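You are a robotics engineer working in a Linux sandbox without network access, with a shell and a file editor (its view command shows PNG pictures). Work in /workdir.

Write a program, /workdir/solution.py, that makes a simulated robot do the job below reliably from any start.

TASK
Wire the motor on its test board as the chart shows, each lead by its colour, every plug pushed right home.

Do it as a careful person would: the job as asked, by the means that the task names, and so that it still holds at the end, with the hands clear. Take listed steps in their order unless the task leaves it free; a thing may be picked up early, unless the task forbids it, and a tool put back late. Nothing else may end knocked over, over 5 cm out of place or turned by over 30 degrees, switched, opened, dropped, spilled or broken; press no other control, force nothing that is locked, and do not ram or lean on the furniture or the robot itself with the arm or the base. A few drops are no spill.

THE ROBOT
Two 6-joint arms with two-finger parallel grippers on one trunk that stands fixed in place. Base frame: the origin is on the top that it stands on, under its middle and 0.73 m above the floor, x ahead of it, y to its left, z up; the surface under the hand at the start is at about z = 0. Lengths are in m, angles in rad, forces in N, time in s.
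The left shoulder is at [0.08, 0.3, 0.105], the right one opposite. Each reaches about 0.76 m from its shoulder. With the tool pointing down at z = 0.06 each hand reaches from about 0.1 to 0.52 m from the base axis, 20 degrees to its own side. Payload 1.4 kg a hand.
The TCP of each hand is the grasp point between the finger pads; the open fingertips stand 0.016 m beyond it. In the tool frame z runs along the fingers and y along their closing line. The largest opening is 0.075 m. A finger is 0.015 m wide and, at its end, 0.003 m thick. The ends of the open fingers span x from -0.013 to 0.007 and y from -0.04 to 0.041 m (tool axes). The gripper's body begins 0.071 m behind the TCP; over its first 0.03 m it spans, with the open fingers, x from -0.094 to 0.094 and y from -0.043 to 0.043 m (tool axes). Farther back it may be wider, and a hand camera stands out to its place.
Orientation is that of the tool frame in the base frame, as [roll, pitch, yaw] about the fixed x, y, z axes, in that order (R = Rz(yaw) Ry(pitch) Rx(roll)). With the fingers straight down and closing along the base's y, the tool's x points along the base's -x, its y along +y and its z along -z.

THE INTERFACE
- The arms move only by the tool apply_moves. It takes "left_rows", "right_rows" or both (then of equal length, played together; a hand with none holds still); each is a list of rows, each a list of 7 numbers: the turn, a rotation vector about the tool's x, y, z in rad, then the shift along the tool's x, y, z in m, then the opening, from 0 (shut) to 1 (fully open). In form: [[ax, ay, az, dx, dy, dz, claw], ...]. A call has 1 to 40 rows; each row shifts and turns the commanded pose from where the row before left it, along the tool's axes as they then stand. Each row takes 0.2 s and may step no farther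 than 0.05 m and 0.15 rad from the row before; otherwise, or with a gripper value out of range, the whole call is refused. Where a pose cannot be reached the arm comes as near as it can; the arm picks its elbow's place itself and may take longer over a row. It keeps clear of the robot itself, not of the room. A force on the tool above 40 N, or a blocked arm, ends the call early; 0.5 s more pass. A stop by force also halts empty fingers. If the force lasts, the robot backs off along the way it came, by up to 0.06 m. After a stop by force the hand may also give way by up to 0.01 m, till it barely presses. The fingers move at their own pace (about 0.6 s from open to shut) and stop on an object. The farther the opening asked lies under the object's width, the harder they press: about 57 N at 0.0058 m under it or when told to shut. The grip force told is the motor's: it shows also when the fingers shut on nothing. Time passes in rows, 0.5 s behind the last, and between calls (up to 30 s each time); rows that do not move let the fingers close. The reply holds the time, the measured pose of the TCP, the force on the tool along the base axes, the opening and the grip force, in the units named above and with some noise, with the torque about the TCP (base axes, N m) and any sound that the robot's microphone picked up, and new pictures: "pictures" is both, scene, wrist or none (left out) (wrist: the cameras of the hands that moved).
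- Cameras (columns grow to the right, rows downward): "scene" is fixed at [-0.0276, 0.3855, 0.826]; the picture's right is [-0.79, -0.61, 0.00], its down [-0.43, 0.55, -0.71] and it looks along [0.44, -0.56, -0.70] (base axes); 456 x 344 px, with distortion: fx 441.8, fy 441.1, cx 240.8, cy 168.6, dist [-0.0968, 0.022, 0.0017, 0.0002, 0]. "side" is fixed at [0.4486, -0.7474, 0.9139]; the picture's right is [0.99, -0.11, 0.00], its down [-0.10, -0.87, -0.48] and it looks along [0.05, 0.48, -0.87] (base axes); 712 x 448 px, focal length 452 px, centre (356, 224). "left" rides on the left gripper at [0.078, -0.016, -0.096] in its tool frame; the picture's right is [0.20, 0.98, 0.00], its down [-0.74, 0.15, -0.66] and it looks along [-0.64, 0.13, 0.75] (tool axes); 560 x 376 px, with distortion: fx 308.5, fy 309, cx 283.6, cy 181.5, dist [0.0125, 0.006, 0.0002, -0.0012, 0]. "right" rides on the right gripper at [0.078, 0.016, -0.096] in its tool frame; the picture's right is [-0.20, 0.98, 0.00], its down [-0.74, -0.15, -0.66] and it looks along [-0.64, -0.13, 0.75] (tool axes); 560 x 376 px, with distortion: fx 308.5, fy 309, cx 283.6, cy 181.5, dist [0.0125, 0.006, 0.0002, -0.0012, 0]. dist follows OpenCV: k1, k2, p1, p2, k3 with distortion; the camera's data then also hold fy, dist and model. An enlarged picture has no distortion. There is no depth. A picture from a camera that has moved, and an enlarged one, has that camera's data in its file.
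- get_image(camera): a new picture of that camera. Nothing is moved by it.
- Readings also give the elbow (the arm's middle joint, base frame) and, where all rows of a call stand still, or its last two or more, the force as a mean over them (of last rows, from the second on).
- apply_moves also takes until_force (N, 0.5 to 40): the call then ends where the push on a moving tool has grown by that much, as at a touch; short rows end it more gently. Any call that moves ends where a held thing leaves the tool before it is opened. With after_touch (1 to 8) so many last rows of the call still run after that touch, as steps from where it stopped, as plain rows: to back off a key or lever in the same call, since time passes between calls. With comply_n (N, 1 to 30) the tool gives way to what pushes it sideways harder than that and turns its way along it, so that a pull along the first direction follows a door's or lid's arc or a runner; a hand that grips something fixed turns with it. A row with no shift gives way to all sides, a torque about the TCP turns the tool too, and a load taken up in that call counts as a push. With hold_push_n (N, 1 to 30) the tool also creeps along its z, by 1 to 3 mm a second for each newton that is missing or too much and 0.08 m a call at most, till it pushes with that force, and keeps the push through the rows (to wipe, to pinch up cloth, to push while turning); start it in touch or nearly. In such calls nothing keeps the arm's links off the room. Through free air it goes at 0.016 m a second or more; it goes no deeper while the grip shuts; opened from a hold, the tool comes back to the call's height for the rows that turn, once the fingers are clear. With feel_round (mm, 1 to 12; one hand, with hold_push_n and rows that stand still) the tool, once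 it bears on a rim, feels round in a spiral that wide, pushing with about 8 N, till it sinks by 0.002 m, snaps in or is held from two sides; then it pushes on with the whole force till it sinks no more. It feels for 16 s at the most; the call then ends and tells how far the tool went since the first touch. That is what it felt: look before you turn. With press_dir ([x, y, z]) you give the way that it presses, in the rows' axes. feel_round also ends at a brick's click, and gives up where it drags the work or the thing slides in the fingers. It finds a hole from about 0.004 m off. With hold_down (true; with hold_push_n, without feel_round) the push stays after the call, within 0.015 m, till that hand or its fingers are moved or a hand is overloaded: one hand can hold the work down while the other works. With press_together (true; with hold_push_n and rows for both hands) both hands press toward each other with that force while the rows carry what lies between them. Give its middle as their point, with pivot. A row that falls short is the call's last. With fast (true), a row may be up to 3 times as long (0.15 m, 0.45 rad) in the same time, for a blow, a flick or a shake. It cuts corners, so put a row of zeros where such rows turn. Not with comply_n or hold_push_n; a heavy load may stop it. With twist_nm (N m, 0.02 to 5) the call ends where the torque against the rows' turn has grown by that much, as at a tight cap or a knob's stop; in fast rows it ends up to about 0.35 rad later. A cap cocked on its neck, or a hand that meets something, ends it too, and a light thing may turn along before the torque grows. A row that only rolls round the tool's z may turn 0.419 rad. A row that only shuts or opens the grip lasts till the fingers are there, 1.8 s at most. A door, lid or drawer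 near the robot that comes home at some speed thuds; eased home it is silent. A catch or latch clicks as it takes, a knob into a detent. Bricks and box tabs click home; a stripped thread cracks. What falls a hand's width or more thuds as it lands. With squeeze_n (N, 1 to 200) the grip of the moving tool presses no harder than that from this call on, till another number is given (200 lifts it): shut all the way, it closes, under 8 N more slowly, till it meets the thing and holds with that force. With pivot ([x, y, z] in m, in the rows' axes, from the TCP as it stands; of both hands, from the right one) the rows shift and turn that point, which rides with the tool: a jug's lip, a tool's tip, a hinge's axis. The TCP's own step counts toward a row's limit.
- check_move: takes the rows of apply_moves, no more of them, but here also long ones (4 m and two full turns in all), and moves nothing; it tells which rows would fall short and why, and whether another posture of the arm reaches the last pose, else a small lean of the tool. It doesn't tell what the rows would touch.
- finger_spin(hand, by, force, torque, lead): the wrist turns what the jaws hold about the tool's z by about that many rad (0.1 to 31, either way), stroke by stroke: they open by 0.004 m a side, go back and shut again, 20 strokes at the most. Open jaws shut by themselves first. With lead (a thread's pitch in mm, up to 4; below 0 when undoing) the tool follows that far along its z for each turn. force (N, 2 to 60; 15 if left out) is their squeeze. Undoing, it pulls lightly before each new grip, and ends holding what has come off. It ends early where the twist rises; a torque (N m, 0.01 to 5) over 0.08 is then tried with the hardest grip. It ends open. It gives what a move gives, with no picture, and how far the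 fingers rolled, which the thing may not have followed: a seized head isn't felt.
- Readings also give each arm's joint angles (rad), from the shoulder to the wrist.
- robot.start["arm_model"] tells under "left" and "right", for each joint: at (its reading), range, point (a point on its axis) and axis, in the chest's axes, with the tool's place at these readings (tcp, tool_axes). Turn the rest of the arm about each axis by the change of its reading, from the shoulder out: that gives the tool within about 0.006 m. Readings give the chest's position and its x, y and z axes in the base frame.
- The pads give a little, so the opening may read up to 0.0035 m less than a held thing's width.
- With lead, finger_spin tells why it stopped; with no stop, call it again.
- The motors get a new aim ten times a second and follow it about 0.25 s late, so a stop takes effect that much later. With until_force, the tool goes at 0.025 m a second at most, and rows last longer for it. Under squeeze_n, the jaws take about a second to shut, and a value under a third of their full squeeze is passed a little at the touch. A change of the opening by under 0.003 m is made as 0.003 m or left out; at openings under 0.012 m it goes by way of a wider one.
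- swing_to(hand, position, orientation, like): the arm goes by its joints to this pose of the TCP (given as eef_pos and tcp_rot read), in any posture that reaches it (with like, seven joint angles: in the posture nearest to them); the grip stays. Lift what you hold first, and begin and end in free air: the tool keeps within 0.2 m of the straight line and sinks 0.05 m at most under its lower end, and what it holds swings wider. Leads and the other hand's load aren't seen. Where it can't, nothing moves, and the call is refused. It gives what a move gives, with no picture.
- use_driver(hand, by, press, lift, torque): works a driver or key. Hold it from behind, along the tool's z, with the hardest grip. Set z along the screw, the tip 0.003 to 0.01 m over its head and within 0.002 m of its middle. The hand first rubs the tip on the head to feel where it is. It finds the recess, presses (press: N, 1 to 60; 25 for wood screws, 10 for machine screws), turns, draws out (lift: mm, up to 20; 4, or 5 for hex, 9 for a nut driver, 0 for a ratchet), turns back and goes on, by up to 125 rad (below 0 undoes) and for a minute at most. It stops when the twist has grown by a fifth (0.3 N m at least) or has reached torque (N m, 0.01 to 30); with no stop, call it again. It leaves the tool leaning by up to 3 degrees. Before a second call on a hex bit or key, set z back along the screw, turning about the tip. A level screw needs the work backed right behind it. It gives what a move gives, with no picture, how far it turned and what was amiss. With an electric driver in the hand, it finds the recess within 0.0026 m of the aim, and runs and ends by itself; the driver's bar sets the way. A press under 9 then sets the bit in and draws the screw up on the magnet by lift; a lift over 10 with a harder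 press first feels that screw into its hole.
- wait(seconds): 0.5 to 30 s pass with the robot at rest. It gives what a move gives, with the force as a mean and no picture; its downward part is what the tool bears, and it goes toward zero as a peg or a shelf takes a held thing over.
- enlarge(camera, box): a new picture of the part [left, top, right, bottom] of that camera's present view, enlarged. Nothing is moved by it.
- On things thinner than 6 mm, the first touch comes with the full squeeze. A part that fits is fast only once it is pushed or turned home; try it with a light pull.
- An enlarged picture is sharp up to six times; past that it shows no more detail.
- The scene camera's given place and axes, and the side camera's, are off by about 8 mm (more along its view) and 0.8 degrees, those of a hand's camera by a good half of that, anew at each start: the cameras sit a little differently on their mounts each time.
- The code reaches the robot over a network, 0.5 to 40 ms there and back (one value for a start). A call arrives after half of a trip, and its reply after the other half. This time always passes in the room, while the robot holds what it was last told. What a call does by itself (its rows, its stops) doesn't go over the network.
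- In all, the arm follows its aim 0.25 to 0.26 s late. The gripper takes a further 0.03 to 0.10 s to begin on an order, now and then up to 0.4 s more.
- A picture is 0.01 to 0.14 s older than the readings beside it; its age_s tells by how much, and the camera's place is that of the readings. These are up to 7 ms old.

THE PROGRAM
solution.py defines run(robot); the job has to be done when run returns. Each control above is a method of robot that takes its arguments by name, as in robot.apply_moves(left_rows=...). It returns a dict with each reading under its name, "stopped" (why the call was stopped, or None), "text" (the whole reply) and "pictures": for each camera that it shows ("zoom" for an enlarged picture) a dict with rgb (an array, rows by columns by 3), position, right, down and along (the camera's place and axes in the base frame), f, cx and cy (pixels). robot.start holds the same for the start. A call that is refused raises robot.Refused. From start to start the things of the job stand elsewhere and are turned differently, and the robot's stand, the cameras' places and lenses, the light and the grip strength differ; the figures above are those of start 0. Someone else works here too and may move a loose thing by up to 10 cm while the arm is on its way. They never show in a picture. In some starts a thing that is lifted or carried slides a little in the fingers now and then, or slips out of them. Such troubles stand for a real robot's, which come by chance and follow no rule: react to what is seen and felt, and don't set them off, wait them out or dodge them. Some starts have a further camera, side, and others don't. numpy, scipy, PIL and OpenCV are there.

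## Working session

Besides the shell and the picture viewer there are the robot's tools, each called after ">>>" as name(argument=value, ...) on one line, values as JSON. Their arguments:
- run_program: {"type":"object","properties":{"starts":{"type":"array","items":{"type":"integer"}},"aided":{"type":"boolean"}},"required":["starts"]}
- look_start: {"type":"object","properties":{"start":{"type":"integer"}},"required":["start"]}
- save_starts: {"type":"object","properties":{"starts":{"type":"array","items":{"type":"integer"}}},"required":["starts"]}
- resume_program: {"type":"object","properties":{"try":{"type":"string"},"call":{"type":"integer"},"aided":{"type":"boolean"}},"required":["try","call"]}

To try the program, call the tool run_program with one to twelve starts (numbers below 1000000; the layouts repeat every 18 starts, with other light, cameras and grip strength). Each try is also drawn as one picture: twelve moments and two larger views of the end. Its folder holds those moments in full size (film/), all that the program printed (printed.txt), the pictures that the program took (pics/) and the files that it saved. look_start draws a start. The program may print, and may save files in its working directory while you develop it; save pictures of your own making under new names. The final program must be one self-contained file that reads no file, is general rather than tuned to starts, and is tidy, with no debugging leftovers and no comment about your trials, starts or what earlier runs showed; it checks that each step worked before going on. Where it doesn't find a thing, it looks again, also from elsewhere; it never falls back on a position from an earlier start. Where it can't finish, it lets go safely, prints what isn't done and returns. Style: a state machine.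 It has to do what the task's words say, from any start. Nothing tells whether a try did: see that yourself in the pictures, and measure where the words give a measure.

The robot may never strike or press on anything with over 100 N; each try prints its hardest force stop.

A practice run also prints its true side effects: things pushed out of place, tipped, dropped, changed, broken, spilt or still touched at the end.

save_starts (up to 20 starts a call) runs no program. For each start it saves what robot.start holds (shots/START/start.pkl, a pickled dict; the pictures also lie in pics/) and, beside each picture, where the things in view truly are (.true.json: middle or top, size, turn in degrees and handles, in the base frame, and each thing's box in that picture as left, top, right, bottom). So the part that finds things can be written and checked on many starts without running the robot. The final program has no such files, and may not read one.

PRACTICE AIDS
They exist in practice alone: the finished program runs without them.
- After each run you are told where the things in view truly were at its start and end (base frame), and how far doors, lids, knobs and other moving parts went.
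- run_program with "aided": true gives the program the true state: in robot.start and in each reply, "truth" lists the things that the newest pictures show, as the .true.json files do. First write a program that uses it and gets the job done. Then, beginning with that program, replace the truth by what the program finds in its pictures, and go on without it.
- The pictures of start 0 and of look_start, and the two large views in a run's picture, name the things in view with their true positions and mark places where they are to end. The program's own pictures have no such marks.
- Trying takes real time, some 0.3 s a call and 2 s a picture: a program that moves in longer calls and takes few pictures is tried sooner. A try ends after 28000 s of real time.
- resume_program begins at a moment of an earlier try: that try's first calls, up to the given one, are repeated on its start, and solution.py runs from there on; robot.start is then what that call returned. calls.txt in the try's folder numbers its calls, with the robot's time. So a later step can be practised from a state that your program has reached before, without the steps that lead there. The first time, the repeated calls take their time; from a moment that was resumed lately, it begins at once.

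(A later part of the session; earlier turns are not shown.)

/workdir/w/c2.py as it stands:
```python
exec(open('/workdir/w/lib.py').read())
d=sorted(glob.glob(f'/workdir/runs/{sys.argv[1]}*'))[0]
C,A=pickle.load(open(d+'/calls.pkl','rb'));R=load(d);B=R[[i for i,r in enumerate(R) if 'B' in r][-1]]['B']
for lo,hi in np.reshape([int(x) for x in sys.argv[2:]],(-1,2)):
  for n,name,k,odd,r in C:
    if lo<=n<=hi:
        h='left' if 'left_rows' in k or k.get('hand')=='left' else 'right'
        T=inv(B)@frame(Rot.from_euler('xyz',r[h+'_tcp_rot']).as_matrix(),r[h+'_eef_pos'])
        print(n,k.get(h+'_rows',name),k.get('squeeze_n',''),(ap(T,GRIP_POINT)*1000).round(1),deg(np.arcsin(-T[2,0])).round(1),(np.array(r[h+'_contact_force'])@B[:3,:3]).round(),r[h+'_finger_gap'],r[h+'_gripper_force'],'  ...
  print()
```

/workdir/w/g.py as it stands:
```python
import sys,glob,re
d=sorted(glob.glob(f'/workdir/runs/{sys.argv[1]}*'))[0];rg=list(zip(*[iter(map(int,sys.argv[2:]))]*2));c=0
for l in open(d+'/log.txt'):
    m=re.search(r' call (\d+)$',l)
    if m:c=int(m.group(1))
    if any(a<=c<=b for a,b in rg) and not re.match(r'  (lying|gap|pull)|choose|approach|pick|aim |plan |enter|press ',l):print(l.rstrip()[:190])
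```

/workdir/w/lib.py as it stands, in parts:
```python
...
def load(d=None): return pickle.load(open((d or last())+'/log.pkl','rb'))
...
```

View /workdir/w/b.png

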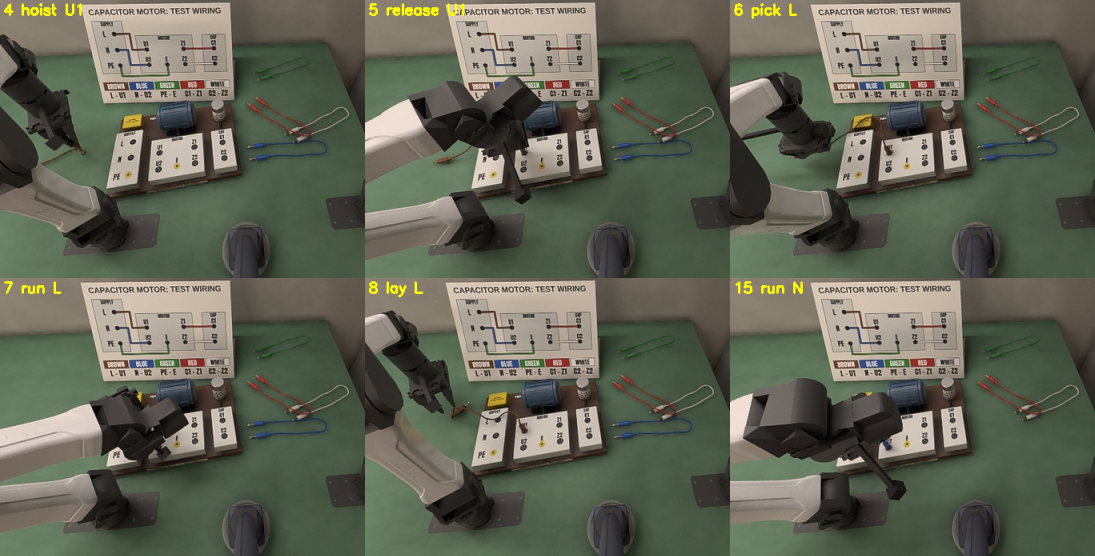

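View /workdir/w/a.png

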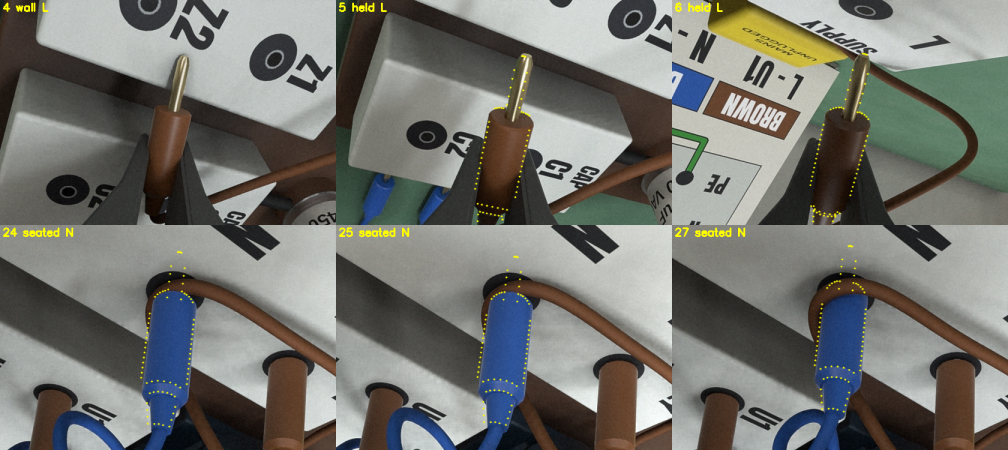

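```bash
cd /workdir/w; python3 g.py 042_start12 60 330; python3 g.py 042_start5 60 250 380 460; python3 - <<'E'
import pickle
for s in (12,5):
    R=pickle.load(open(f'../runs/042_start{s}/log.pkl','rb'))
    print([r['text'] for r in R if r['tag']=='film'][:20])
    print([(i,r['socket'],[round(p[2],2) for p in r['loose']['brown']]) for i,r in enumerate([r for r in R if r['tag'] in('seek',)])][:30])
E
```

```text
hoist brown U1 call 87
  spot [-0.34  0.    0.  ]
hover brown U1 call 115
  plugging left 0.64 10
  held [11.992  0.107 45.848] [31.052 -0.179] 0.97
  joint [11.897  0.158 45.937] [30.972 -0.069] 0.99
  board [-1.56   1.697 -0.806] [0.24  0.439 0.373] 10 10 0 10 0 0 10 0 6 0
  aimed 0.6 [-0.1 -0.4 -2.  -0.3 -0.4 -0.4]
  entry [-0.5 -0.2  2.4] [0.1 0.1 3.8] [ 1.1  0.6 11.2] N [ 1.1  0.6 11.2 -0.3 -1.3  0.1]
  press 15:13.9/14.7 18:18.6/15.8* 21:21.1/17.6 [ 5.1  0.  21.1 -0.4 -2.7  0.2]
release brown U1 call 144
  board [-2.015  0.943 -0.59 ] [0.227 0.453 0.14 ] 10 10 0 6 0 0 10 0 10 0
  out U1 0.5 0.72
seek brown L call 152
TROUBLE no loose brown plug is seen
seek brown L call 177
  plan left [-0.257 -0.043  0.006] -155 1.52 1 [0. 0. 0.] 4
  grip 0.0106 [-2.242  1.144  6.098] 79
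rear brown L call 210
  site [ 0.156 -0.089  0.028] -167 [61.818 17.   ]
  wall [1.8 3.9]
  arc 3.3:46+16/23 2.3:37+16/27 1.8:30+17/31 1.8:23+17/32 1.6:18+17/32 1.8:13+17/32
  held [18.153  0.149 38.762] [35.312 -0.028] 1.04
hover brown L call 241
  plugging left 0.88 0
  held [18.649  0.355 38.716] [37.006  0.223] 1.0
  joint [18.488  0.291 38.947] [36.977  0.038] 0.98
  board [-2.718  1.57  -2.774] [0.298 0.484 0.217] 10 0 0 0 0 0 0 0 0 0
  aimed 0.7 [ 0.3  0.2 -1.7 -0.1 -0.7  0.2]
  entry [-0.2  1.1  1.3] [-0.3 -0.2  3.6] [ 1.1  1.5 11.4] N [ 1.1  1.5 11.4  0.2 -1.  -0.2]
  press 15:14.4/14.5 18:19.2/16.4* 21:20.8/16.6 [ 4.8  0.7 20.8  0.2 -2.2 -0.4]
release brown L call 270
  board [-2.775  2.029 -2.123] [0.307 0.436 0.259] 8 0 0 0 0 0 0 0 0 0
  out L 0.3 0.74
seek blue U2 call 278
  plan left [ 0.276 -0.102  0.006] -143 1.76 1 [ 0.  0. 10.] 10
  grip 0.0106 [-3.066  2.45  10.238] 102
rear blue U2 call 301
  site [ 0.156 -0.089  0.028] 180 [66.    35.513]
  wall [-2.3  5.5]
  arc 3.3:54+35/26 2.6:42+35/28 1.8:35+29/36 1.7:26+22/36 1.5:14+17/35
  held [14.881  0.24  45.561] [35.202  0.02 ] 1.03
hoist blue U2 call 330
  spot [-0.34  0.    0.  ]
rear brown U1 call 69
  site [ 0.156 -0.089  0.028] 180 [66.    39.328]
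  wall [-4.2  5.9]
  arc 3.3:49+39/25 2.3:38+39/29 1.6:31+33/34 1.5:20+25/34 1.5:14+18/35
  held [12.838  0.109 43.621] [35.179  0.351] 0.99
hoist brown U1 call 95
  spot [-0.28  0.04  0.  ]
hover brown U1 call 122
  plugging right 1.05 -20
  held [13.602  0.011 42.115] [33.795 -0.411] 1.01
  joint [13.367 -0.016 42.591] [34.193 -0.245] 0.99
  board [ 0.259 -0.853  0.166] [ 0.107 -0.06  -0.278] 10 0 0 10 8 10 10 10 10 10
  aimed 0.7 [-0.5  0.3 -2.5  0.2 -0.4  0.2]
  entry [-0.6 -0.  -0.4] [-0.4 -0.2  0. ] [-0.3 -0.3  0.1] [-0.2 -0.4  0.1] [ 1.6 -0.6  5.3] N [ 2.6 -0.8 10.8  0.5 -1.4 -0. ]
  press 15:11.4/8.5 18:13.2/11.8 21:14.9/13.9 24:20.8/15.1* 27:21.6/18.6 [ 5.5  1.5 21.6  1.3 -2.5 -0. ]
release brown U1 call 164
  board [-0.359  0.568  0.704] [ 0.195 -0.142  0.023] 10 0 0 8 2 10 10 10 10 10
  out U1 0.4 0.65
seek brown L call 172
TROUBLE no loose brown plug is seen
seek brown L call 204
  plan right [-0.201 -0.15   0.006] -113 1.7 1 [ 0.  0. 10.] 10
  grip 0.0105 [-4.623 -0.962  8.274] 91
rear brown L call 243
  site [ 0.156 -0.089  0.028] -167 [66.    24.805]
  wall [-2.8  3.1]
  arc 3.3:50+24/25 2.3:39+25/31 1.7:33+19/36 1.6:25+18/35 1.5:20+18/35 1.7:15+18/34
  held [16.484  0.022 38.854] [35.981 -0.117] 1.04
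  board [ 0.634 -0.473  0.836] [ 0.225 -0.182 -0.199] 8 4 0 8 10 10 10 10 10 10
  aimed 0.7 [-0.3 -0.  -4.5 -0.1  0.   0.3]
  entry [ 0.  -1.4  3.3] [ 1.  -1.3 10.6] N [ 1.  -1.3 10.6  0.6 -0.4 -0.3]
  press 15:13.3/11.6 18:15.6/14.4 21:17.1/16.3 24:21.2/15.6* 27:23.2/19.6 [ 5.8  1.6 23.2  1.6 -1.8 -0.6]
release blue U2 call 406
  board [-0.287  0.294  1.392] [ 0.202 -0.177  0.132] 8 6 0 8 6 10 10 10 10 10
  out U2 -0.2 0.75
seek blue N call 414
  plan right [-0.263 -0.071  0.006] -174 1.53 1 [ 0.  5. -5.] 8
TROUBLE no clear way
seek blue N call 425
  plan right [-0.266 -0.047  0.006] -139 1.55 1 [  0.   5. -10.] 11
TROUBLE no clear way
seek blue N call 432
  plan right [-0.265 -0.058  0.006] -151 1.55 1 [ 0.  5. -5.] 10
  grip 0.0105 [-2.1   0.03  6.47] 73
rear blue N call 452
  site [ 0.156 -0.089  0.028] -154 [55.894 17.   ]
  wall [-2.   5.1]
  arc 3.3:39+16/24 2.3:32+17/29 2.1:26+17/30 2.2:19+17/31 2.0:15+17/32
  held [18.148 -0.088 38.353] [35.982 -0.185] 1.02
['0 pick U1', '1 hoist U1', '2 hoist U1', '3 release U1', '4 run L', '5 pick L', '6 release L', '7 pick U2', '8 hoist U2', '9 hoist U2', '10 release U2', '11 pick N', '12 release N', '13 pick E', '14 lay E', '15 pick E', '16 hoist E', '17 hoist E', '18 release E', '19 pick PE']
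[(0, 'U1', [np.float32(1.71), np.float32(1.7)]), (1, 'L', []), (2, 'L', []), (3, 'L', []), (4, 'L', []), (5, 'L', []), (6, 'L', []), (7, 'L', []), (8, 'L', []), (9, 'L', []), (10, 'L', []), (11, 'L', []), (12, 'L', []), (13, 'L', [np.float32(1.52)]), (14, 'U2', []), (15, 'N', []), (16, 'E', []), (17, 'E', []), (18, 'E', []), (19, 'E', []), (20, 'E', []), (21, 'E', []), (22, 'E', []), (23, 'E', []), (24, 'E', []), (25, 'E', []), (26, 'PE', []), (27, 'PE', []), (28, 'C1', []), (29, 'C1', [])]
['0 pick U1', '1 hoist U1', '2 hoist U1', '3 release U1', '4 run L', '5 pick L', '6 release L', '7 pick U2', '8 hoist U2', '9 hoist U2', '10 release U2', '11 run N', '12 run N', '13 pick N', '14 release N', '15 pick E', '16 hoist E', '17 hoist E', '18 release E', '19 pick PE']
[(0, 'U1', [np.float32(1.65), np.float32(1.63)]), (1, 'L', []), (2, 'L', []), (3, 'L', [np.float32(1.34)]), (4, 'L', []), (5, 'L', []), (6, 'L', []), (7, 'L', []), (8, 'L', [np.float32(1.2)]), (9, 'L', []), (10, 'L', []), (11, 'L', []), (12, 'L', []), (13, 'L', []), (14, 'L', [np.float32(1.21)]), (15, 'L', []), (16, 'L', [np.float32(1.25)]), (17, 'L', [np.float32(1.7)]), (18, 'U2', []), (19, 'N', []), (20, 'N', []), (21, 'N', []), (22, 'N', []), (23, 'N', []), (24, 'N', []), (25, 'E', []), (26, 'PE', []), (27, 'PE', []), (28, 'C1', []), (29, 'Z1', [])]
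```

```bash
cd /workdir/w; python3 f.py 042_start12 seek 4 0.6 1,2,3,4,5,6,7,8,9,10,11,13; cp a.png b.png; python3 f.py 042_start5 seek 4 0.6 1,2,3,4,5,6,7,8,13,14,16,17; sed -n 50,180p ../s/g_plugs.py; cat ../s/b_view.py | sed -n 1,75p
```

```text
/workdir/runs/042_start12 38
/workdir/runs/042_start5 34
        pairs += [[(s, r * np.cos(a), 0, r * np.sin(a)) for a in rad([b, b + 3])] for b in angles]
    for (s, r), angles in ((taper, range(45, 136, 15)), (rear, range(45, 136, 15)), (end, (65, 90, 115))):
        pairs += [[(s, r * np.cos(a), r * np.sin(a), 0) for a in rad([b, b + 3])] for b in angles]
    return np.swapaxes(pairs, 0, 1)


def colour_maps(rgb, colour, blur):
    return [cv2.GaussianBlur(likeness(rgb, name), (0, 0), blur) for name in (colour, 'gold')]


def match_plugs(view, maps, guesses, pattern):
    """How well the colours of a picture bear out each of many plugs, given in the camera's axes."""
    tips, axes = np.reshape(guesses.tip, (-1, 3)), np.reshape(guesses.axis, (-1, 3))
    return sum(weight * np.nan_to_num(view.sample(view.project(plug_points(tips, axes, marks)), maps[int(gold)])).mean(1)
               for gold, marks, weight in pattern)


def find_loose(view, colour, supports, screens):
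    """Plugs of a colour that seem to lie level on the table or the `supports` and not behind the `screens`; the best first."""
    maps, eye = colour_maps(view.rgb, colour, .7), view.T[:3, 3]
    depth = cv2.distanceTransform((maps[0] > .5).astype(np.uint8), cv2.DIST_L2, 5)
    rows, columns = np.nonzero((depth >= 2.5) & (depth > ndi.maximum_filter(depth, 5) - .7))
    if not len(rows):
        return []
    rays = view.rays(np.c_[columns, rows])
    girth = depth[rows, columns] / view.f[0] * eye[2] / np.maximum(-rays[:, 2], 1e-3) * (rays @ view.T[:3, 2]) ** 1.5 / BODY_RADIUS
    rays = rays[(girth > .55) & (girth < 2.5) & (rays[:, 2] < -.2)]
    rays = rays[::1 + len(rays) // 500]
    hits = cast(eye, rays, np.r_[supports, screens])
    middles = (hits + rays * BODY_RADIUS / rays[:, 2:])[(distances(screens, hits) > .002) & (np.linalg.norm(hits - eye, axis=1) < .7)]
    if not len(middles):
        return []

    def match(middles, yaws):
        middles, yaws = np.repeat(middles, len(yaws), 0), np.tile(yaws, len(middles))
        axes = np.c_[np.cos(yaws), np.sin(yaws), 0 * yaws]
        guesses = Plug(middles + MIDDLE * axes, axes)
        guesses.score = match_plugs(view, maps, guesses.moved(inv(view.T)), LOOSE_PATTERN)
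        return guesses

    rough, plugs = match(middles, rad(np.arange(0, 360, 10))), []
    free = rough.score > .7
    while free.any() and len(plugs) < 5:
        i = np.argmax(rough.score * free)
        middle = rough.at(MIDDLE)[i]
        near = grid(-.006, .0061, -.002, .0021, .001, 0).reshape(-1, 3) @ rotv(UP * bearing(rough.axis[i])).T
        fine = match(middle + near, bearing(rough.axis[i]) + rad(np.arange(-8, 9, 2)))
        best = fine.score > fine.score.max() - .02
        plugs.append(Plug(fine.tip[best].mean(0), fine.axis[best].mean(0), fine.score.max()))
        free &= np.linalg.norm(np.cross(rough.at(MIDDLE) - middle, rough.axis[i]), axis=1) + \
            np.maximum(np.abs((rough.at(MIDDLE) - middle) @ rough.axis[i]) - .025, 0) > .008
    return sorted(plugs, key=lambda plug: -plug.score)


def trace_plug(view, images, plug, marks, reach):
    """Near each mark the edge that the images share: its pixel, its normal and how distinct it is."""
    uv, beside = (view.project(plug_points(plug.tip, plug.axis, m)) for m in marks)
    normal = unit(beside - uv) @ [[0, 1], [-1, 0]]
    offsets = np.arange(-reach - 2, reach + 2, .5)
    slopes = [np.nan_to_num(np.linalg.norm(np.gradient(view.sample(uv[:, None] + normal[:, None] * offsets[:, None], image), axis=1), axis=2))
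              for image in images]
    slope = np.sum(slopes, 0)
    shared = np.sqrt(np.minimum(slopes, .3)).mean(0) * (1 - .4 * (offsets / reach) ** 2) * (slope == ndi.maximum_filter1d(slope, 5, axis=1))
    near = shared[:, 3:-3].argmax(1)[:, None] + np.arange(7)
    mass = np.take_along_axis(slope, near, 1) ** 3 + 1e-12
    return uv + normal * ((mass * offsets[near]).sum(1) / mass.sum(1))[:, None], normal, ramp(shared.max(1), .15, .35)


def slide_plug(view, images, plug, marks):
    """The plug moved along its axis to where the images show the most of its edges."""
    tips = plug.at(np.arange(-.006, .006, .0002))
    uv, beside = (view.project(plug_points(tips, plug.axis + 0 * tips, m)) for m in marks)
    step = 1.5 * unit(beside - uv) @ [[0, 1], [-1, 0]]
    slopes = [np.linalg.norm(view.sample(uv + step, image) - view.sample(uv - step, image), axis=2) for image in images]
    return Plug(tips[np.sqrt(np.minimum(np.nan_to_num(slopes), 1.5)).mean((0, 2)).argmax()], plug.axis)


def fit_plug(view, images, plug, marks, penalty, worth=None):
    """Fit a plug, in the camera's axes, to the edges of the images. Its score is the share of the marks that agree."""
    for k, reach in enumerate(view.f[0] / np.linalg.norm(plug.tip) * np.array([.003, .002, .0013, .0008, .0005])):
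        if k == 1:
            plug = slide_plug(view, images, plug, marks)
        found, normal, weight = trace_plug(view, images, plug, marks, reach)

        def misses(x):
            guess = Plug(plug.tip + x[:3], plug.axis + x[3:])
            off = ((view.project(plug_points(guess.tip, guess.axis, marks[0])) - found) * normal).sum(1) / (.13 * reach)
            return np.r_[weight * np.sign(off) * np.sqrt(np.log1p(off ** 2)), penalty(guess), x[3:] @ plug.axis / .01]

        fit = least_squares(misses, np.zeros(6), x_scale=[.001] * 3 + [.02] * 3, method='lm', ftol=1e-3)
        plug = Plug(plug.tip + fit.x[:3], plug.axis + fit.x[3:])
    off = ((view.project(plug_points(plug.tip, plug.axis, marks[0])) - found) * normal).sum(1)
    plug.score = np.average(weight / (1 + (off / .6) ** 2), weights=worth) - .01 * np.sum(np.square(penalty(plug)))
    return plug


def edge_image(view):
    return np.sqrt(cv2.GaussianBlur(view.whole, (0, 0), .7) + 4)


def fit_loose(view, rough):
    """A loose plug's full pose from its outline in an enlarged picture."""
    def penalty(plug):
        plug = plug.moved(view.T)
        off = np.array([(plug.at(MIDDLE) - rough.at(MIDDLE))[2] / .003, plug.axis[2] / .06])
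        return np.r_[1.5 * np.sign(off) * np.sqrt(np.log1p(off ** 2)), np.cross(plug.axis, rough.axis)[2] / .2]

    image, middle, fits = np.sqrt(cv2.GaussianBlur(view.rgb, (0, 0), .7) + 4), rough.at(MIDDLE), []
    ray = unit(middle - view.T[:3, 3])
    for pitch, nearer in ((0, 0), (0, .012), (.3, .006), (-.3, .006)):
        axis = unit(rough.axis + pitch * UP)
        start = Plug(middle - nearer * ray + MIDDLE * axis, axis)
        fits.append(fit_plug(view, [image], start.moved(inv(view.T)), plug_edges(), penalty).moved(view.T))
    return max(fits, key=lambda plug: plug.score)


def fit_standing(view, colour, home):
    """How far a plug stands out of its socket, where it would be `home`, and how well the picture bears that out."""
    home, marks = home.moved(inv(view.T)), plug_edges()
    image = np.sqrt(cv2.GaussianBlur(view.rgb, (0, 0), .7) + 4)

    def penalty(plug):
        return np.r_[np.cross(plug.tip - home.tip, home.axis) / .0003, np.cross(plug.axis, home.axis) / .008]

    plug = max((fit_plug(view, [image], Plug(home.at(out), home.axis), marks[:, marks[0, :, 0] > PIN_LENGTH - 1e-4], penalty)
                for out in (0, .004, .01)), key=lambda plug: plug.score)
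    tint = match_plugs(view, colour_maps(view.rgb, colour, 2), plug, LOOSE_PATTERN[:1])[0]
    return (home.tip - plug.tip) @ home.axis, plug.score * ramp(tint, .2, .5)


GRIP_POINT = np.array([-.003, 0, .01])


# ---------------------------------------------------------------- pictures
class View:
    """One picture with its lens data and the camera's pose T (x right, y down, z along the view)."""

    def __init__(self, picture):
        self.rgb = self.whole = np.asarray(picture['rgb']).astype(np.float32)
        self.size = np.array(self.rgb.shape[1::-1])
        self.f = np.array([picture['f'], picture.get('fy', picture['f'])])
        self.centre = np.array([picture['cx'], picture['cy']])
        self.dist = np.array(picture.get('dist', np.zeros(5)), float)
        axes = np.c_[picture['right'], picture['down'], picture['along']]
        self.T = frame(Rot.from_matrix(axes).as_matrix(), picture['position'])

    def project(self, P):
        """Pixels of points that are given in the camera's axes; far outside for those not ahead of it."""
        n = P[..., :2] / np.maximum(P[..., 2:], 1e-3)
        x, y = np.moveaxis(np.clip(n, -1.5, 1.5), -1, 0)
        r, (k1, k2, p1, p2, k3) = x * x + y * y, self.dist
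        g = 1 + r * (k1 + r * (k2 + r * k3))
        bent = np.stack([x * g + 2 * p1 * x * y + p2 * (r + 2 * x * x), y * g + p1 * (r + 2 * y * y) + 2 * p2 * x * y], -1)
        return np.where(P[..., 2:] > .01, self.centre + self.f * bent, -1e3)

    def pixels(self, P):
        return self.project(ap(inv(self.T), P))

    def rays(self, uv):
        lens = np.array([[self.f[0], 0, self.centre[0]], [0, self.f[1], self.centre[1]], [0, 0, 1]])
        flat_points = cv2.undistortPoints(np.reshape(uv, (-1, 1, 2)).astype(float), lens, self.dist)[:, 0]
        return unit(np.c_[flat_points, np.ones(len(flat_points))]) @ self.T[:3, :3].T

    def hide(self, groups):
        """Blank what lies behind groups of balls (place in the camera's axes and radius)."""
        mask = np.zeros(self.rgb.shape[:2], np.uint8)
        for balls in groups:
            rim = balls[:, None, :3] + balls[:, None, 3:] * np.array([heading(a) for a in np.arange(8) * np.pi / 4])
            cv2.fillConvexPoly(mask, cv2.convexHull(self.project(rim[rim[..., 2] > .01]).astype(np.int32)), 1)
        self.rgb = np.where(mask[..., None] > 0, np.float32(np.nan), self.whole)

    def holds(self, uv, margin=0):
        return ((uv >= margin) & (uv <= self.size - 1 - margin)).all(-1)

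    def sample(self, uv, image=None):
        """Colours at a two-dimensional array of pixels; NaN outside the picture."""
        uv = uv.astype(np.float32)
        return cv2.remap(self.rgb if image is None else image, uv[..., 0], uv[..., 1], cv2.INTER_LINEAR,
                         borderMode=cv2.BORDER_CONSTANT, borderValue=(np.nan,) * 4)


def grid(x0, x1, y0, y1, step, z):
    X, Y = np.meshgrid(np.arange(x0, x1, step), np.arange(y0, y1, step))
    return np.stack([X, Y, np.full_like(X, z)], -1)


# hue and its width in degrees, and the range over which the colour's strength comes to count
TINTS = dict(red=(-3, 14, .35, .6), brown=(-38, 16, .12, .24), blue=(128, 16, .3, .5), green=(-138, 16, .52, .76),
             gold=(-70, 22, .08, .18), yellow=(-85, 18, .6, 1.), wood=(-25, 22, .2, .35))


def likeness(rgb, colour):
    """How much each pixel looks like a colour, from 0 to 1."""
    rgb = np.nan_to_num(rgb)
    c, bright = np.log(rgb + 4), rgb.max(-1)
    a, b = c[..., 0] - c[..., 1] - .02, c[..., 2] - c[..., 1] + .06
    strength = np.hypot(a, b)
    if colour == 'white':
        return ramp(strength, .2, .1) * ramp(bright, 55, 85)
    hue, width, faint, full = TINTS[colour]
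    like = ramp(np.abs(wrap(np.arctan2(b, a) - rad(hue))), rad(1.7 * width), rad(width)) * ramp(strength, faint, full)
    if colour == 'brown':
        like *= ramp(strength, 1.1, .9)
    if colour == 'gold':
        like *= ramp(bright, 45, 90)
    return like.astype(np.float32)
```

View /workdir/w/b.png

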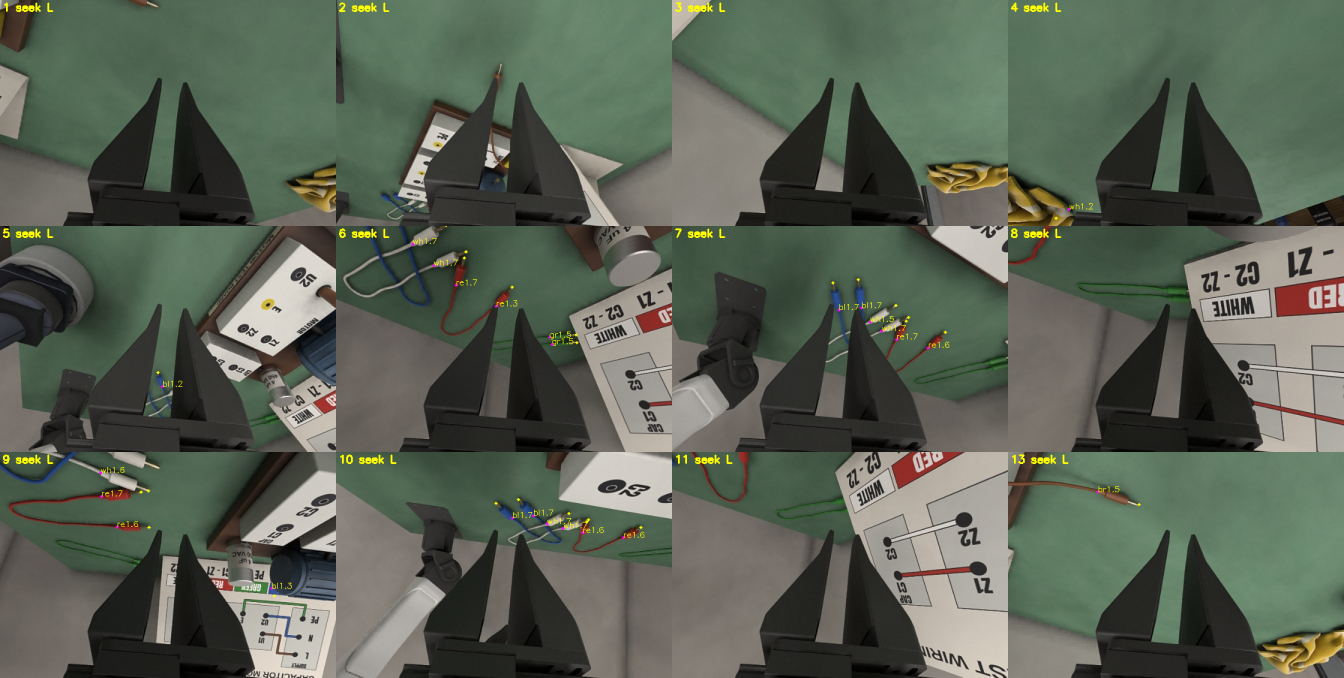

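View /workdir/w/a.png

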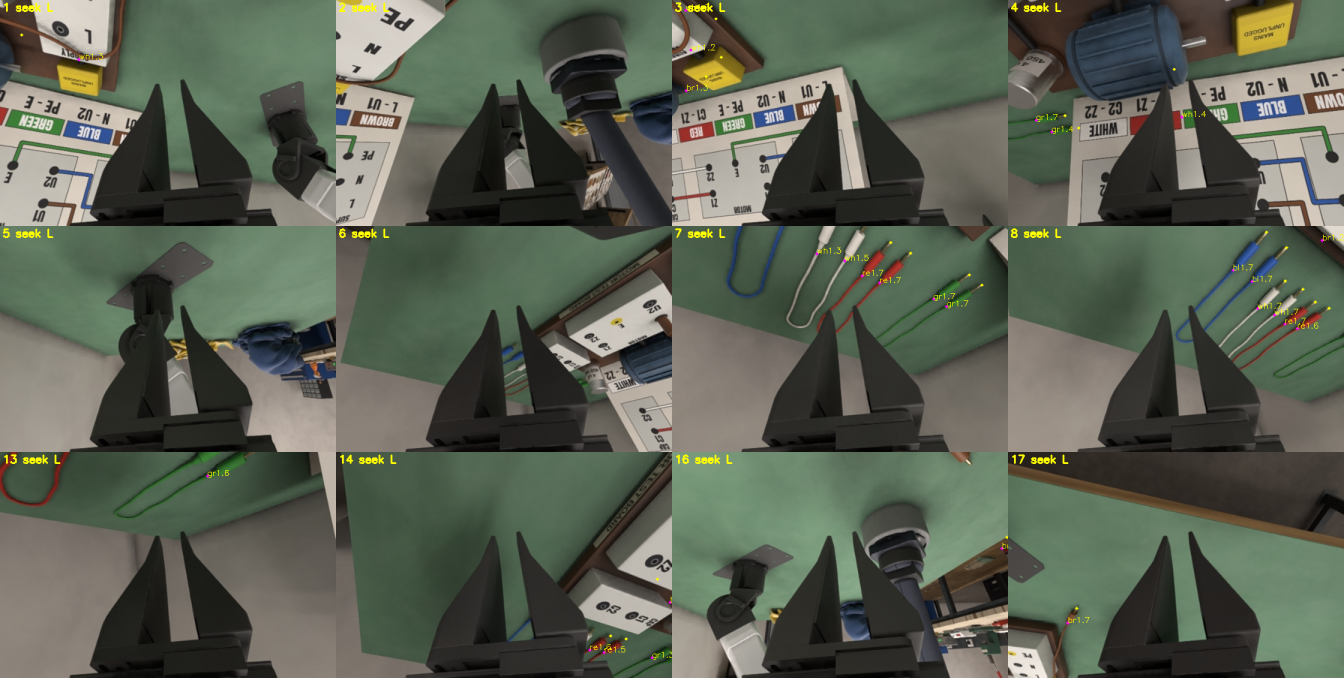

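```bash
cd /workdir/w; python3 g.py 042_start1 180 470 640 760;  python3 f.py 042_start1 film 3 0.9 2,3,4,5,6,7,8,9,10; python3 c2.py 042_start1 222 236 340 356| cut -c1-120
```

```text
  entry [-0.6  0.8 -0.4] [-0.3 -0.3  1.7] [-0.   0.1  1.8] [-0.5 -0.1  1.8] [ 0.9 -0.1  2.8] N [ 3.3  0.7 13.8 -0.9 -1.4 -0.6]
  press 15:14.2/14.2 18:15.3/17.4 21:19.8/15.8* 24:20.0/19.3 [ 5.1 -1.5 20.  -1.2 -2.1 -0.9]
release brown U1 call 212
  board [-0.469 -0.685  0.674] [-0.248  0.247 -0.095] 10 10 10 8 0 0 0 0 0 0
  out U1 0.4 0.64
seek brown L call 220
  plan left [-0.253  0.002  0.006] 163 1.5 1 [12.  0.  0.] 18
  grip 0.0104 [0.048 0.544 3.691] 72
rear brown L call 249
  site [ 0.156 -0.089  0.028] -167 [54.651 17.   ]
  wall [-76.4  -6.8]
  arc 3.3:9+13/21
  held [28.975  2.692 28.608] [47.754  3.42 ] 0.69
hover brown L call 281
  plugging left 1.58 -40
  held [38.861  0.217  7.54 ] [82.559 -0.033] 0.93
  joint [32.693  1.858 23.3  ] [55.938  2.309] 0.64
  board [-1.013  0.539 -0.849] [ 0.585 -0.043  0.221] 10 0 0 3 0 0 10 0 6 0
  aimed 0.6 [-0.2 -0.3 -2.7 -0.2  0.5  0.4]
  entry [-0.7  0.5  1. ] [-0.8  0.2  1.5] [-0.8  0.6  0.7] [0.3 1.1 0.4] [-0.9 -1.7  2.9] N [-2.3 -2.3  5.1 -1.5  0.9 -0.4]
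TROUBLE the sockets are not seen
lay brown L call 316
  laid [-0.24   0.03   0.006] 0
locate brown L call 324
  located [ 0.108 -0.174  0.778] -0.1 10 10 7 8 10 10 10 10 10 10
seek brown L call 327
  plan left [-0.239  0.023  0.006] -37 1.58 1 [ 0.  0. -5.] 0
  grip 0.0106 [-4.667 -3.449  9.439] 85
rear brown L call 347
  site [ 0.156 -0.089  0.028] -167 [66.    18.532]
  wall [-69.5 -14.4]
  arc 3.3:25+15/26 2.3:-16+13/34
  held [18.795  2.603 36.879] [37.247  2.466] 0.78
hover brown L call 380
  plugging left 1.54 -40
  held [32.809  0.153  7.255] [94.568 -0.21 ] 0.96
  joint [18.048  2.846 37.398] [34.942  3.059] 0.74
  board [-1.482 -1.021 -0.493] [ 0.508  0.249 -0.017] 10 0 0 8 0 4 10 0 10 0
TROUBLE a move was stopped: stopped in row 4 (left hand): the force on the tool passed its limit at 44 N (the readings are from after the stop); the commanded pose is now the measured one
lay brown L call 398
  laid [-0.24   0.03   0.006] 5
locate brown L call 407
  located [-0.181 -0.387  0.61 ] -0.1 6 10 10 8 10 10 10 6 10 0
seek brown L call 411
  plan left [-0.265  0.018  0.006] -95 1.69 1 [ 0.  0. -5.] 0
  grip 0.0106 [-4.461  1.323  6.117] 69
rear brown L call 431
  site [ 0.156 -0.089  0.028] -167 [52.297 17.   ]
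  wall [0.2 4.5]
  arc 3.3:35+16/24 2.3:15+16/25
  held [16.794  0.134 37.182] [35.274 -0.025] 0.99
hover brown L call 454
  plugging left 1.46 30
  held [16.622  0.281 37.697] [36.092  0.18 ] 1.02
  joint [16.695  0.215 37.468] [35.772  0.16 ] 1.02
  board [-1.792 -0.938  0.019] [ 0.01   0.335 -0.338] 10 4 0 0 0 0 0 0 0 0
  aimed 0.8 [-0.3  0.7 -2.6  0.4 -0.2  0.2]
rear blue N call 640
lay blue N call 640
  laid [-0.24   0.03   0.006] 0
seek blue N call 648
  plan left [-0.238  0.043  0.006] 53 1.74 1 [ 0.  0. -5.] 0
  grip 0.0107 [-0.269 -1.334 11.22 ] 85
rear blue N call 672
  site [ 0.114 -0.107  0.028] 90 [66.    19.371]
  wall [-1.9  1.3]
  arc 3.3:51+19/28 2.3:38+19/32 1.5:29+17/32 1.5:15+17/33
  held [19.002 -1.215 46.056] [40.822 -2.189] 0.85
hover blue N call 703
  plugging left 1.24 -60
  held [19.739 -0.923 44.153] [38.383 -1.183] 1.0
  joint [19.424 -0.923 44.974] [39.401 -1.392] 0.99
  board [-0.739  0.632 -0.224] [ 0.775 -0.016  0.099] 8 10 6 6 8 4 8 4 8 8
  aimed 1.1 [ 0.2  0.6 -4.9 -0.8 -0.1 -0.2]
  entry [ 0.1 -0.2  2.9] [ 0.3 -1.6  5.9] N [ 0.6 -2.4 11.5 -0.2 -1.1  0.2]
  press 15:12.0/9.7 18:12.8/12.2 21:14.3/13.6 24:18.6/14.2* 27:19.6/15.6 [ 2.3 -3.5 19.6 -0.3 -1.7  0.2]
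release blue N call 748
  board [-0.549  0.389 -0.101] [0.607 0.008 0.122] 8 6 0 8 8 4 8 6 6 9
  out N 0.3 0.68
seek green E call 756
  plan left [0.289 0.161 0.006] 173 1.68 1 [-12. -15.  15.] 51
/workdir/runs/042_start1 84
222 15  [-307.3   -3.5  148.1] 1.1 [ 1. -0. -1.] 0.0155 0.0 
225 12  [-324.6 -103.9  146.5] -0.1 [-1.  1.  1.] 0.0155 0.1 
228 14  [-96.9  71.4  96.9] -4.5 [ 0. -2. -0.] 0.0155 0.0 
231 17  [-280.8  143.6  155.5] -6.3 [ 1. -2. -2.] 0.0155 0.0 
234 37  [-249.9    3.4   71.4] -0.3 [-1.  0.  1.] 0.0454 0.0 

340 3  [-249.    34.4   22. ] -4.0 [ 0. -0.  1.] 0.0275 0.2 
342 7  [-248.8   31.1    5.6] -4.1 [0. 1. 6.] 0.0274 0.0 
343 5 200 [-249.6   30.2    5.4] -4.0 [-1.  1.  7.] 0.0106 55.1 
345 7  [-248.5   28.7   41. ] -4.3 [-1. -0. -1.] 0.0106 55.3 
349 20  [ -6.7  19.  255.9] 25.4 [-1. -0. -1.] 0.0106 55.8 
351 15  [124.1 -51.2  72.7] 5.5 [-13.  10.   3.] 0.0106 54.6 
352 swing_to  [114.  -46.4  74.2] 3.8 [-2.  1.  1.] 0.0106 54.5 
354 13  [121.8 -49.8  58.2] 6.2 [-12.   8.  16.] 0.0106 55.3 
355 swing_to  [112.8 -45.4  60.1] 4.7 [-2.  1.  1.] 0.0106 55.3 
```

View /workdir/w/a.png

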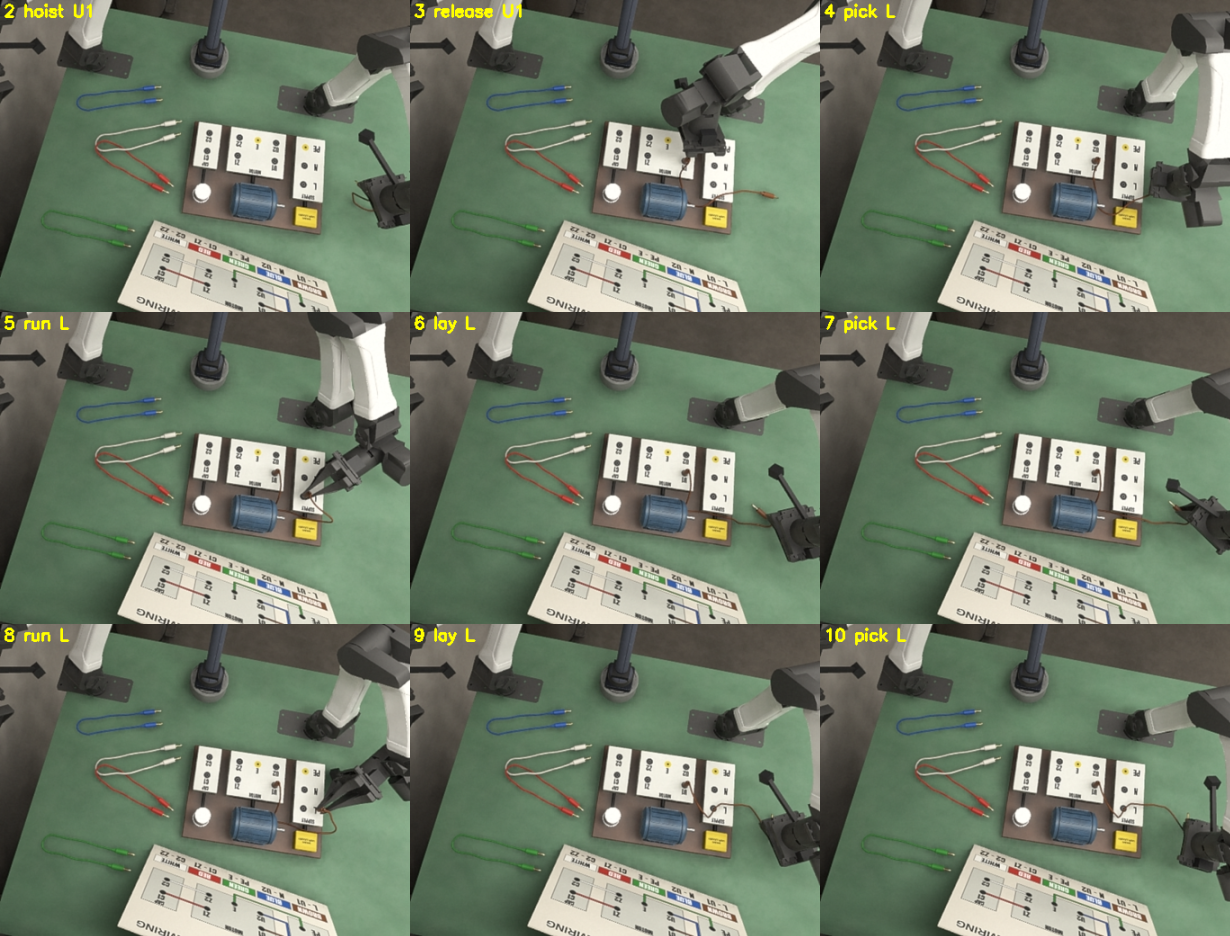

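```bash
cd /workdir/w; cat lib.py | head -40; cat t22.py | head -50; sed -n 70,112p ../s/a_geo.py
```

```text
import glob,pickle,json,sys,os,time
sys.path.insert(0,'/workdir/w')
for f in sorted(glob.glob('/workdir/s/*.py')):exec(compile(open(f).read(),f,'exec'))
from mont import tile
np.set_printoptions(precision=4,suppress=True,linewidth=170)
def truth(s,name):
    out=[]
    for f in glob.glob(f'/workdir/shots/{s}/pics/*.true.json'):
        for t in json.load(open(f))['things']:
            if t['name']==name and all(t['centre']!=o['centre'] for o in out):out.append(t)
    return out
def bgr(v): return np.ascontiguousarray(np.clip(np.nan_to_num(v.rgb if hasattr(v,'rgb') else v),0,255)[...,::-1].astype('u1'))
def dots(im,uv,c,r=1):
    for u in np.reshape(uv,(-1,2)):
        if np.abs(u).max()<3000:cv2.circle(im,tuple((u*16).astype(int)),r*16,c,-1,cv2.LINE_AA,4)
def show(ims,cols,s=1,name='/workdir/w/a.png'):
    cv2.imwrite(name,tile([cv2.resize(i,None,fx=s,fy=s,interpolation=cv2.INTER_AREA if s<1 else cv2.INTER_CUBIC) for i in ims],cols))
def fat(d):
    v=View.__new__(View);v.__dict__.update(d);v.whole=d['whole'].astype('f4');v.rgb=np.where(d['mask'][...,None],np.float32(np.nan),v.whole);return v
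def last(): return sorted(glob.glob('/workdir/runs/*'))[-1]
def load(d=None): return pickle.load(open((d or last())+'/log.pkl','rb'))
def label(im,t): cv2.putText(im,str(t),(4,18),0,.6,(0,255,255),2);return im
exec(open('w/lib.py').read())
P=lambda *a:None
L=pickle.load(open('w/layouts.pkl','rb'))
class Rb:pass
W=dict(brown=['L','U1'],blue=['N','U2'],green=['PE','E'],red=['C1','Z1'],white=['C2','Z2'])
for s in map(int,sys.argv[1:]):
    rb=Rb();rb.start=pickle.load(open(f'shots/{s}/start.pkl','rb'));j=Job(rb);j.B,j.C=L[s];j.wiring=W
    j.arm=a=j.worker=min(j.arms,key=lambda a:np.linalg.norm(a.base-j.B[:3,3]));row=''
    for x in j.arms:x.read=np.array([np.sign(x.base[1])*.6,-.55,.35,1,0,0])
    for c in j.leads():
        for k,name in enumerate(j.ends(c)):
            j.take_up(c,name)
            a.read=j.over(ap(j.B,[.27*(1 if k==0 else j.side(j.anchor)),0,0]),.05)
            r=plan_rearing(a,held_plug(rad(86)),j.B,j.solids(),j.cables(),j.anchor)
            row+=f' {name}:'+('NONE' if r is None else '(%.0f,%.0f)%.0f'%(*ap(inv(j.B),r.spot)[:2]*1000,deg(bearing(j.B[:3,:3].T@r.toward))%360)+(lambda h:'!%.1f'%h if h>.05 else '')(max(hook_risk(T,j.cables()) for T in r.poses())))
            for al in (30,37,43):
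                cost,b=j.plugging(a,held_plug(rad(al)),name)
                if b is None:row+='/-'
                else:
                    h=hook_risk(plugging_pose(held_plug(rad(al)),j.hole(name)-.017*UP,UP,b),j.cables())
                    row+='/%.0f'%deg(wrap(b-bearing(a.base-j.hole(name))))+('!%.1f'%h if h>.1 else '')+('$%.1f'%cost if cost>2.6 else '')
            if '-' == row.split(':')[-1].split('/')[2] or '-'==row[-1]:
                try:
                    j.held=held_plug(rad(37));j.relay();ar,h=j.best_hold(j.socket,name);row+=f'=>{j.socket},{ar.hand[0]}{deg(grip_angle(h)):.0f}'
                    cost,b=j.plugging(ar,h,name);row+='@%.0f$%.1f'%(deg(wrap(b-bearing(ar.base-j.hole(name)))),cost)
                except Trouble as e:row+='=>'+str(e)
                j.held=None
            j.seated[name]=c
    print(s,row,flush=True)
    """Tool axes with the camera toward the bearing `side`, leant by `tilt` so that the camera sinks."""
    return rotv(UP * (side + np.pi)) @ rotv([0, -tilt, 0]) @ np.diag([-1., 1., -1.])


# -------------------------------------------------------------- kinematics
SHOULDER, UPPER, FORE, WRIST = (.02, .105), .264, (.245, .06), .074
FLANGE = frame([[0, 0, 1], [0, 1, 0], [-1, 0, 0]], (.1663, 0, -.044))
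LINKS = np.array([(0, 0, 0), (SHOULDER[0], 0, SHOULDER[1]), (0, 0, UPPER), (FORE[0], 0, FORE[1]), (WRIST, 0, 0), (0, 0, 0)])
AXES = np.eye(3)[[2, 1, 1, 1, 2, 0]]
Q_LOW = np.array([-2.58, -1.535, -1.535, -1.535, -1.535, -2.059])
Q_HIGH = np.array([2.58, 2.059, 1.483, 1.535, 1.535, 2.059])
ELBOW_STRAIGHT = -.9
STIFFNESS = np.array([80., 80., 80., 15., 10., 10.])


def chain(base, q):
    """Tool pose, joint places and joint axes at the joint angles q."""
    R, p, places, axes = np.eye(3), np.array(base, float), [], []
    for link, axis, angle in zip(LINKS, AXES, q):
        p = p + R @ link
        places.append(p)
        axes.append(R @ axis)
        R = R @ rotv(axis * angle)
    return frame(R, p) @ FLANGE, np.array(places), np.array(axes)


def solve(base, T):
    """Joint angles for a tool pose, and the room left to the nearest limit (below 0: out of reach)."""
    x, z = T[:3, 0], T[:3, 2]
    w = T[:3, 3] - base - FLANGE[0, 3] * z + FLANGE[2, 3] * x
    yaw = bearing(w)
    out, left = heading(yaw), heading(yaw + np.pi / 2)
    side, pitch = np.arcsin(np.clip(z @ left, -1, 1)), np.arctan2(-z[2], z @ out)
    r = w @ out - WRIST * np.cos(pitch) - SHOULDER[0]
    h = w[2] + WRIST * np.sin(pitch) - SHOULDER[1]
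    fore, span = np.hypot(*FORE), np.hypot(r, h)
    bend = np.arccos(np.clip((span ** 2 - UPPER ** 2 - fore ** 2) / (2 * UPPER * fore), -1, 1))
    shoulder = np.arctan2(r, h) - np.arctan2(fore * np.sin(bend), UPPER + fore * np.cos(bend))
    elbow = bend - np.arctan2(*FORE)
    normal = out * np.sin(pitch) + UP * np.cos(pitch)
    roll = np.arctan2(x @ np.cross(normal, z), -x @ normal)
    q = np.array([yaw, shoulder, elbow, wrap(pitch - shoulder - elbow), side, roll])
    return q, min((q - Q_LOW).min(), (Q_HIGH - q).min(), 10 * (UPPER + fore - span))
```

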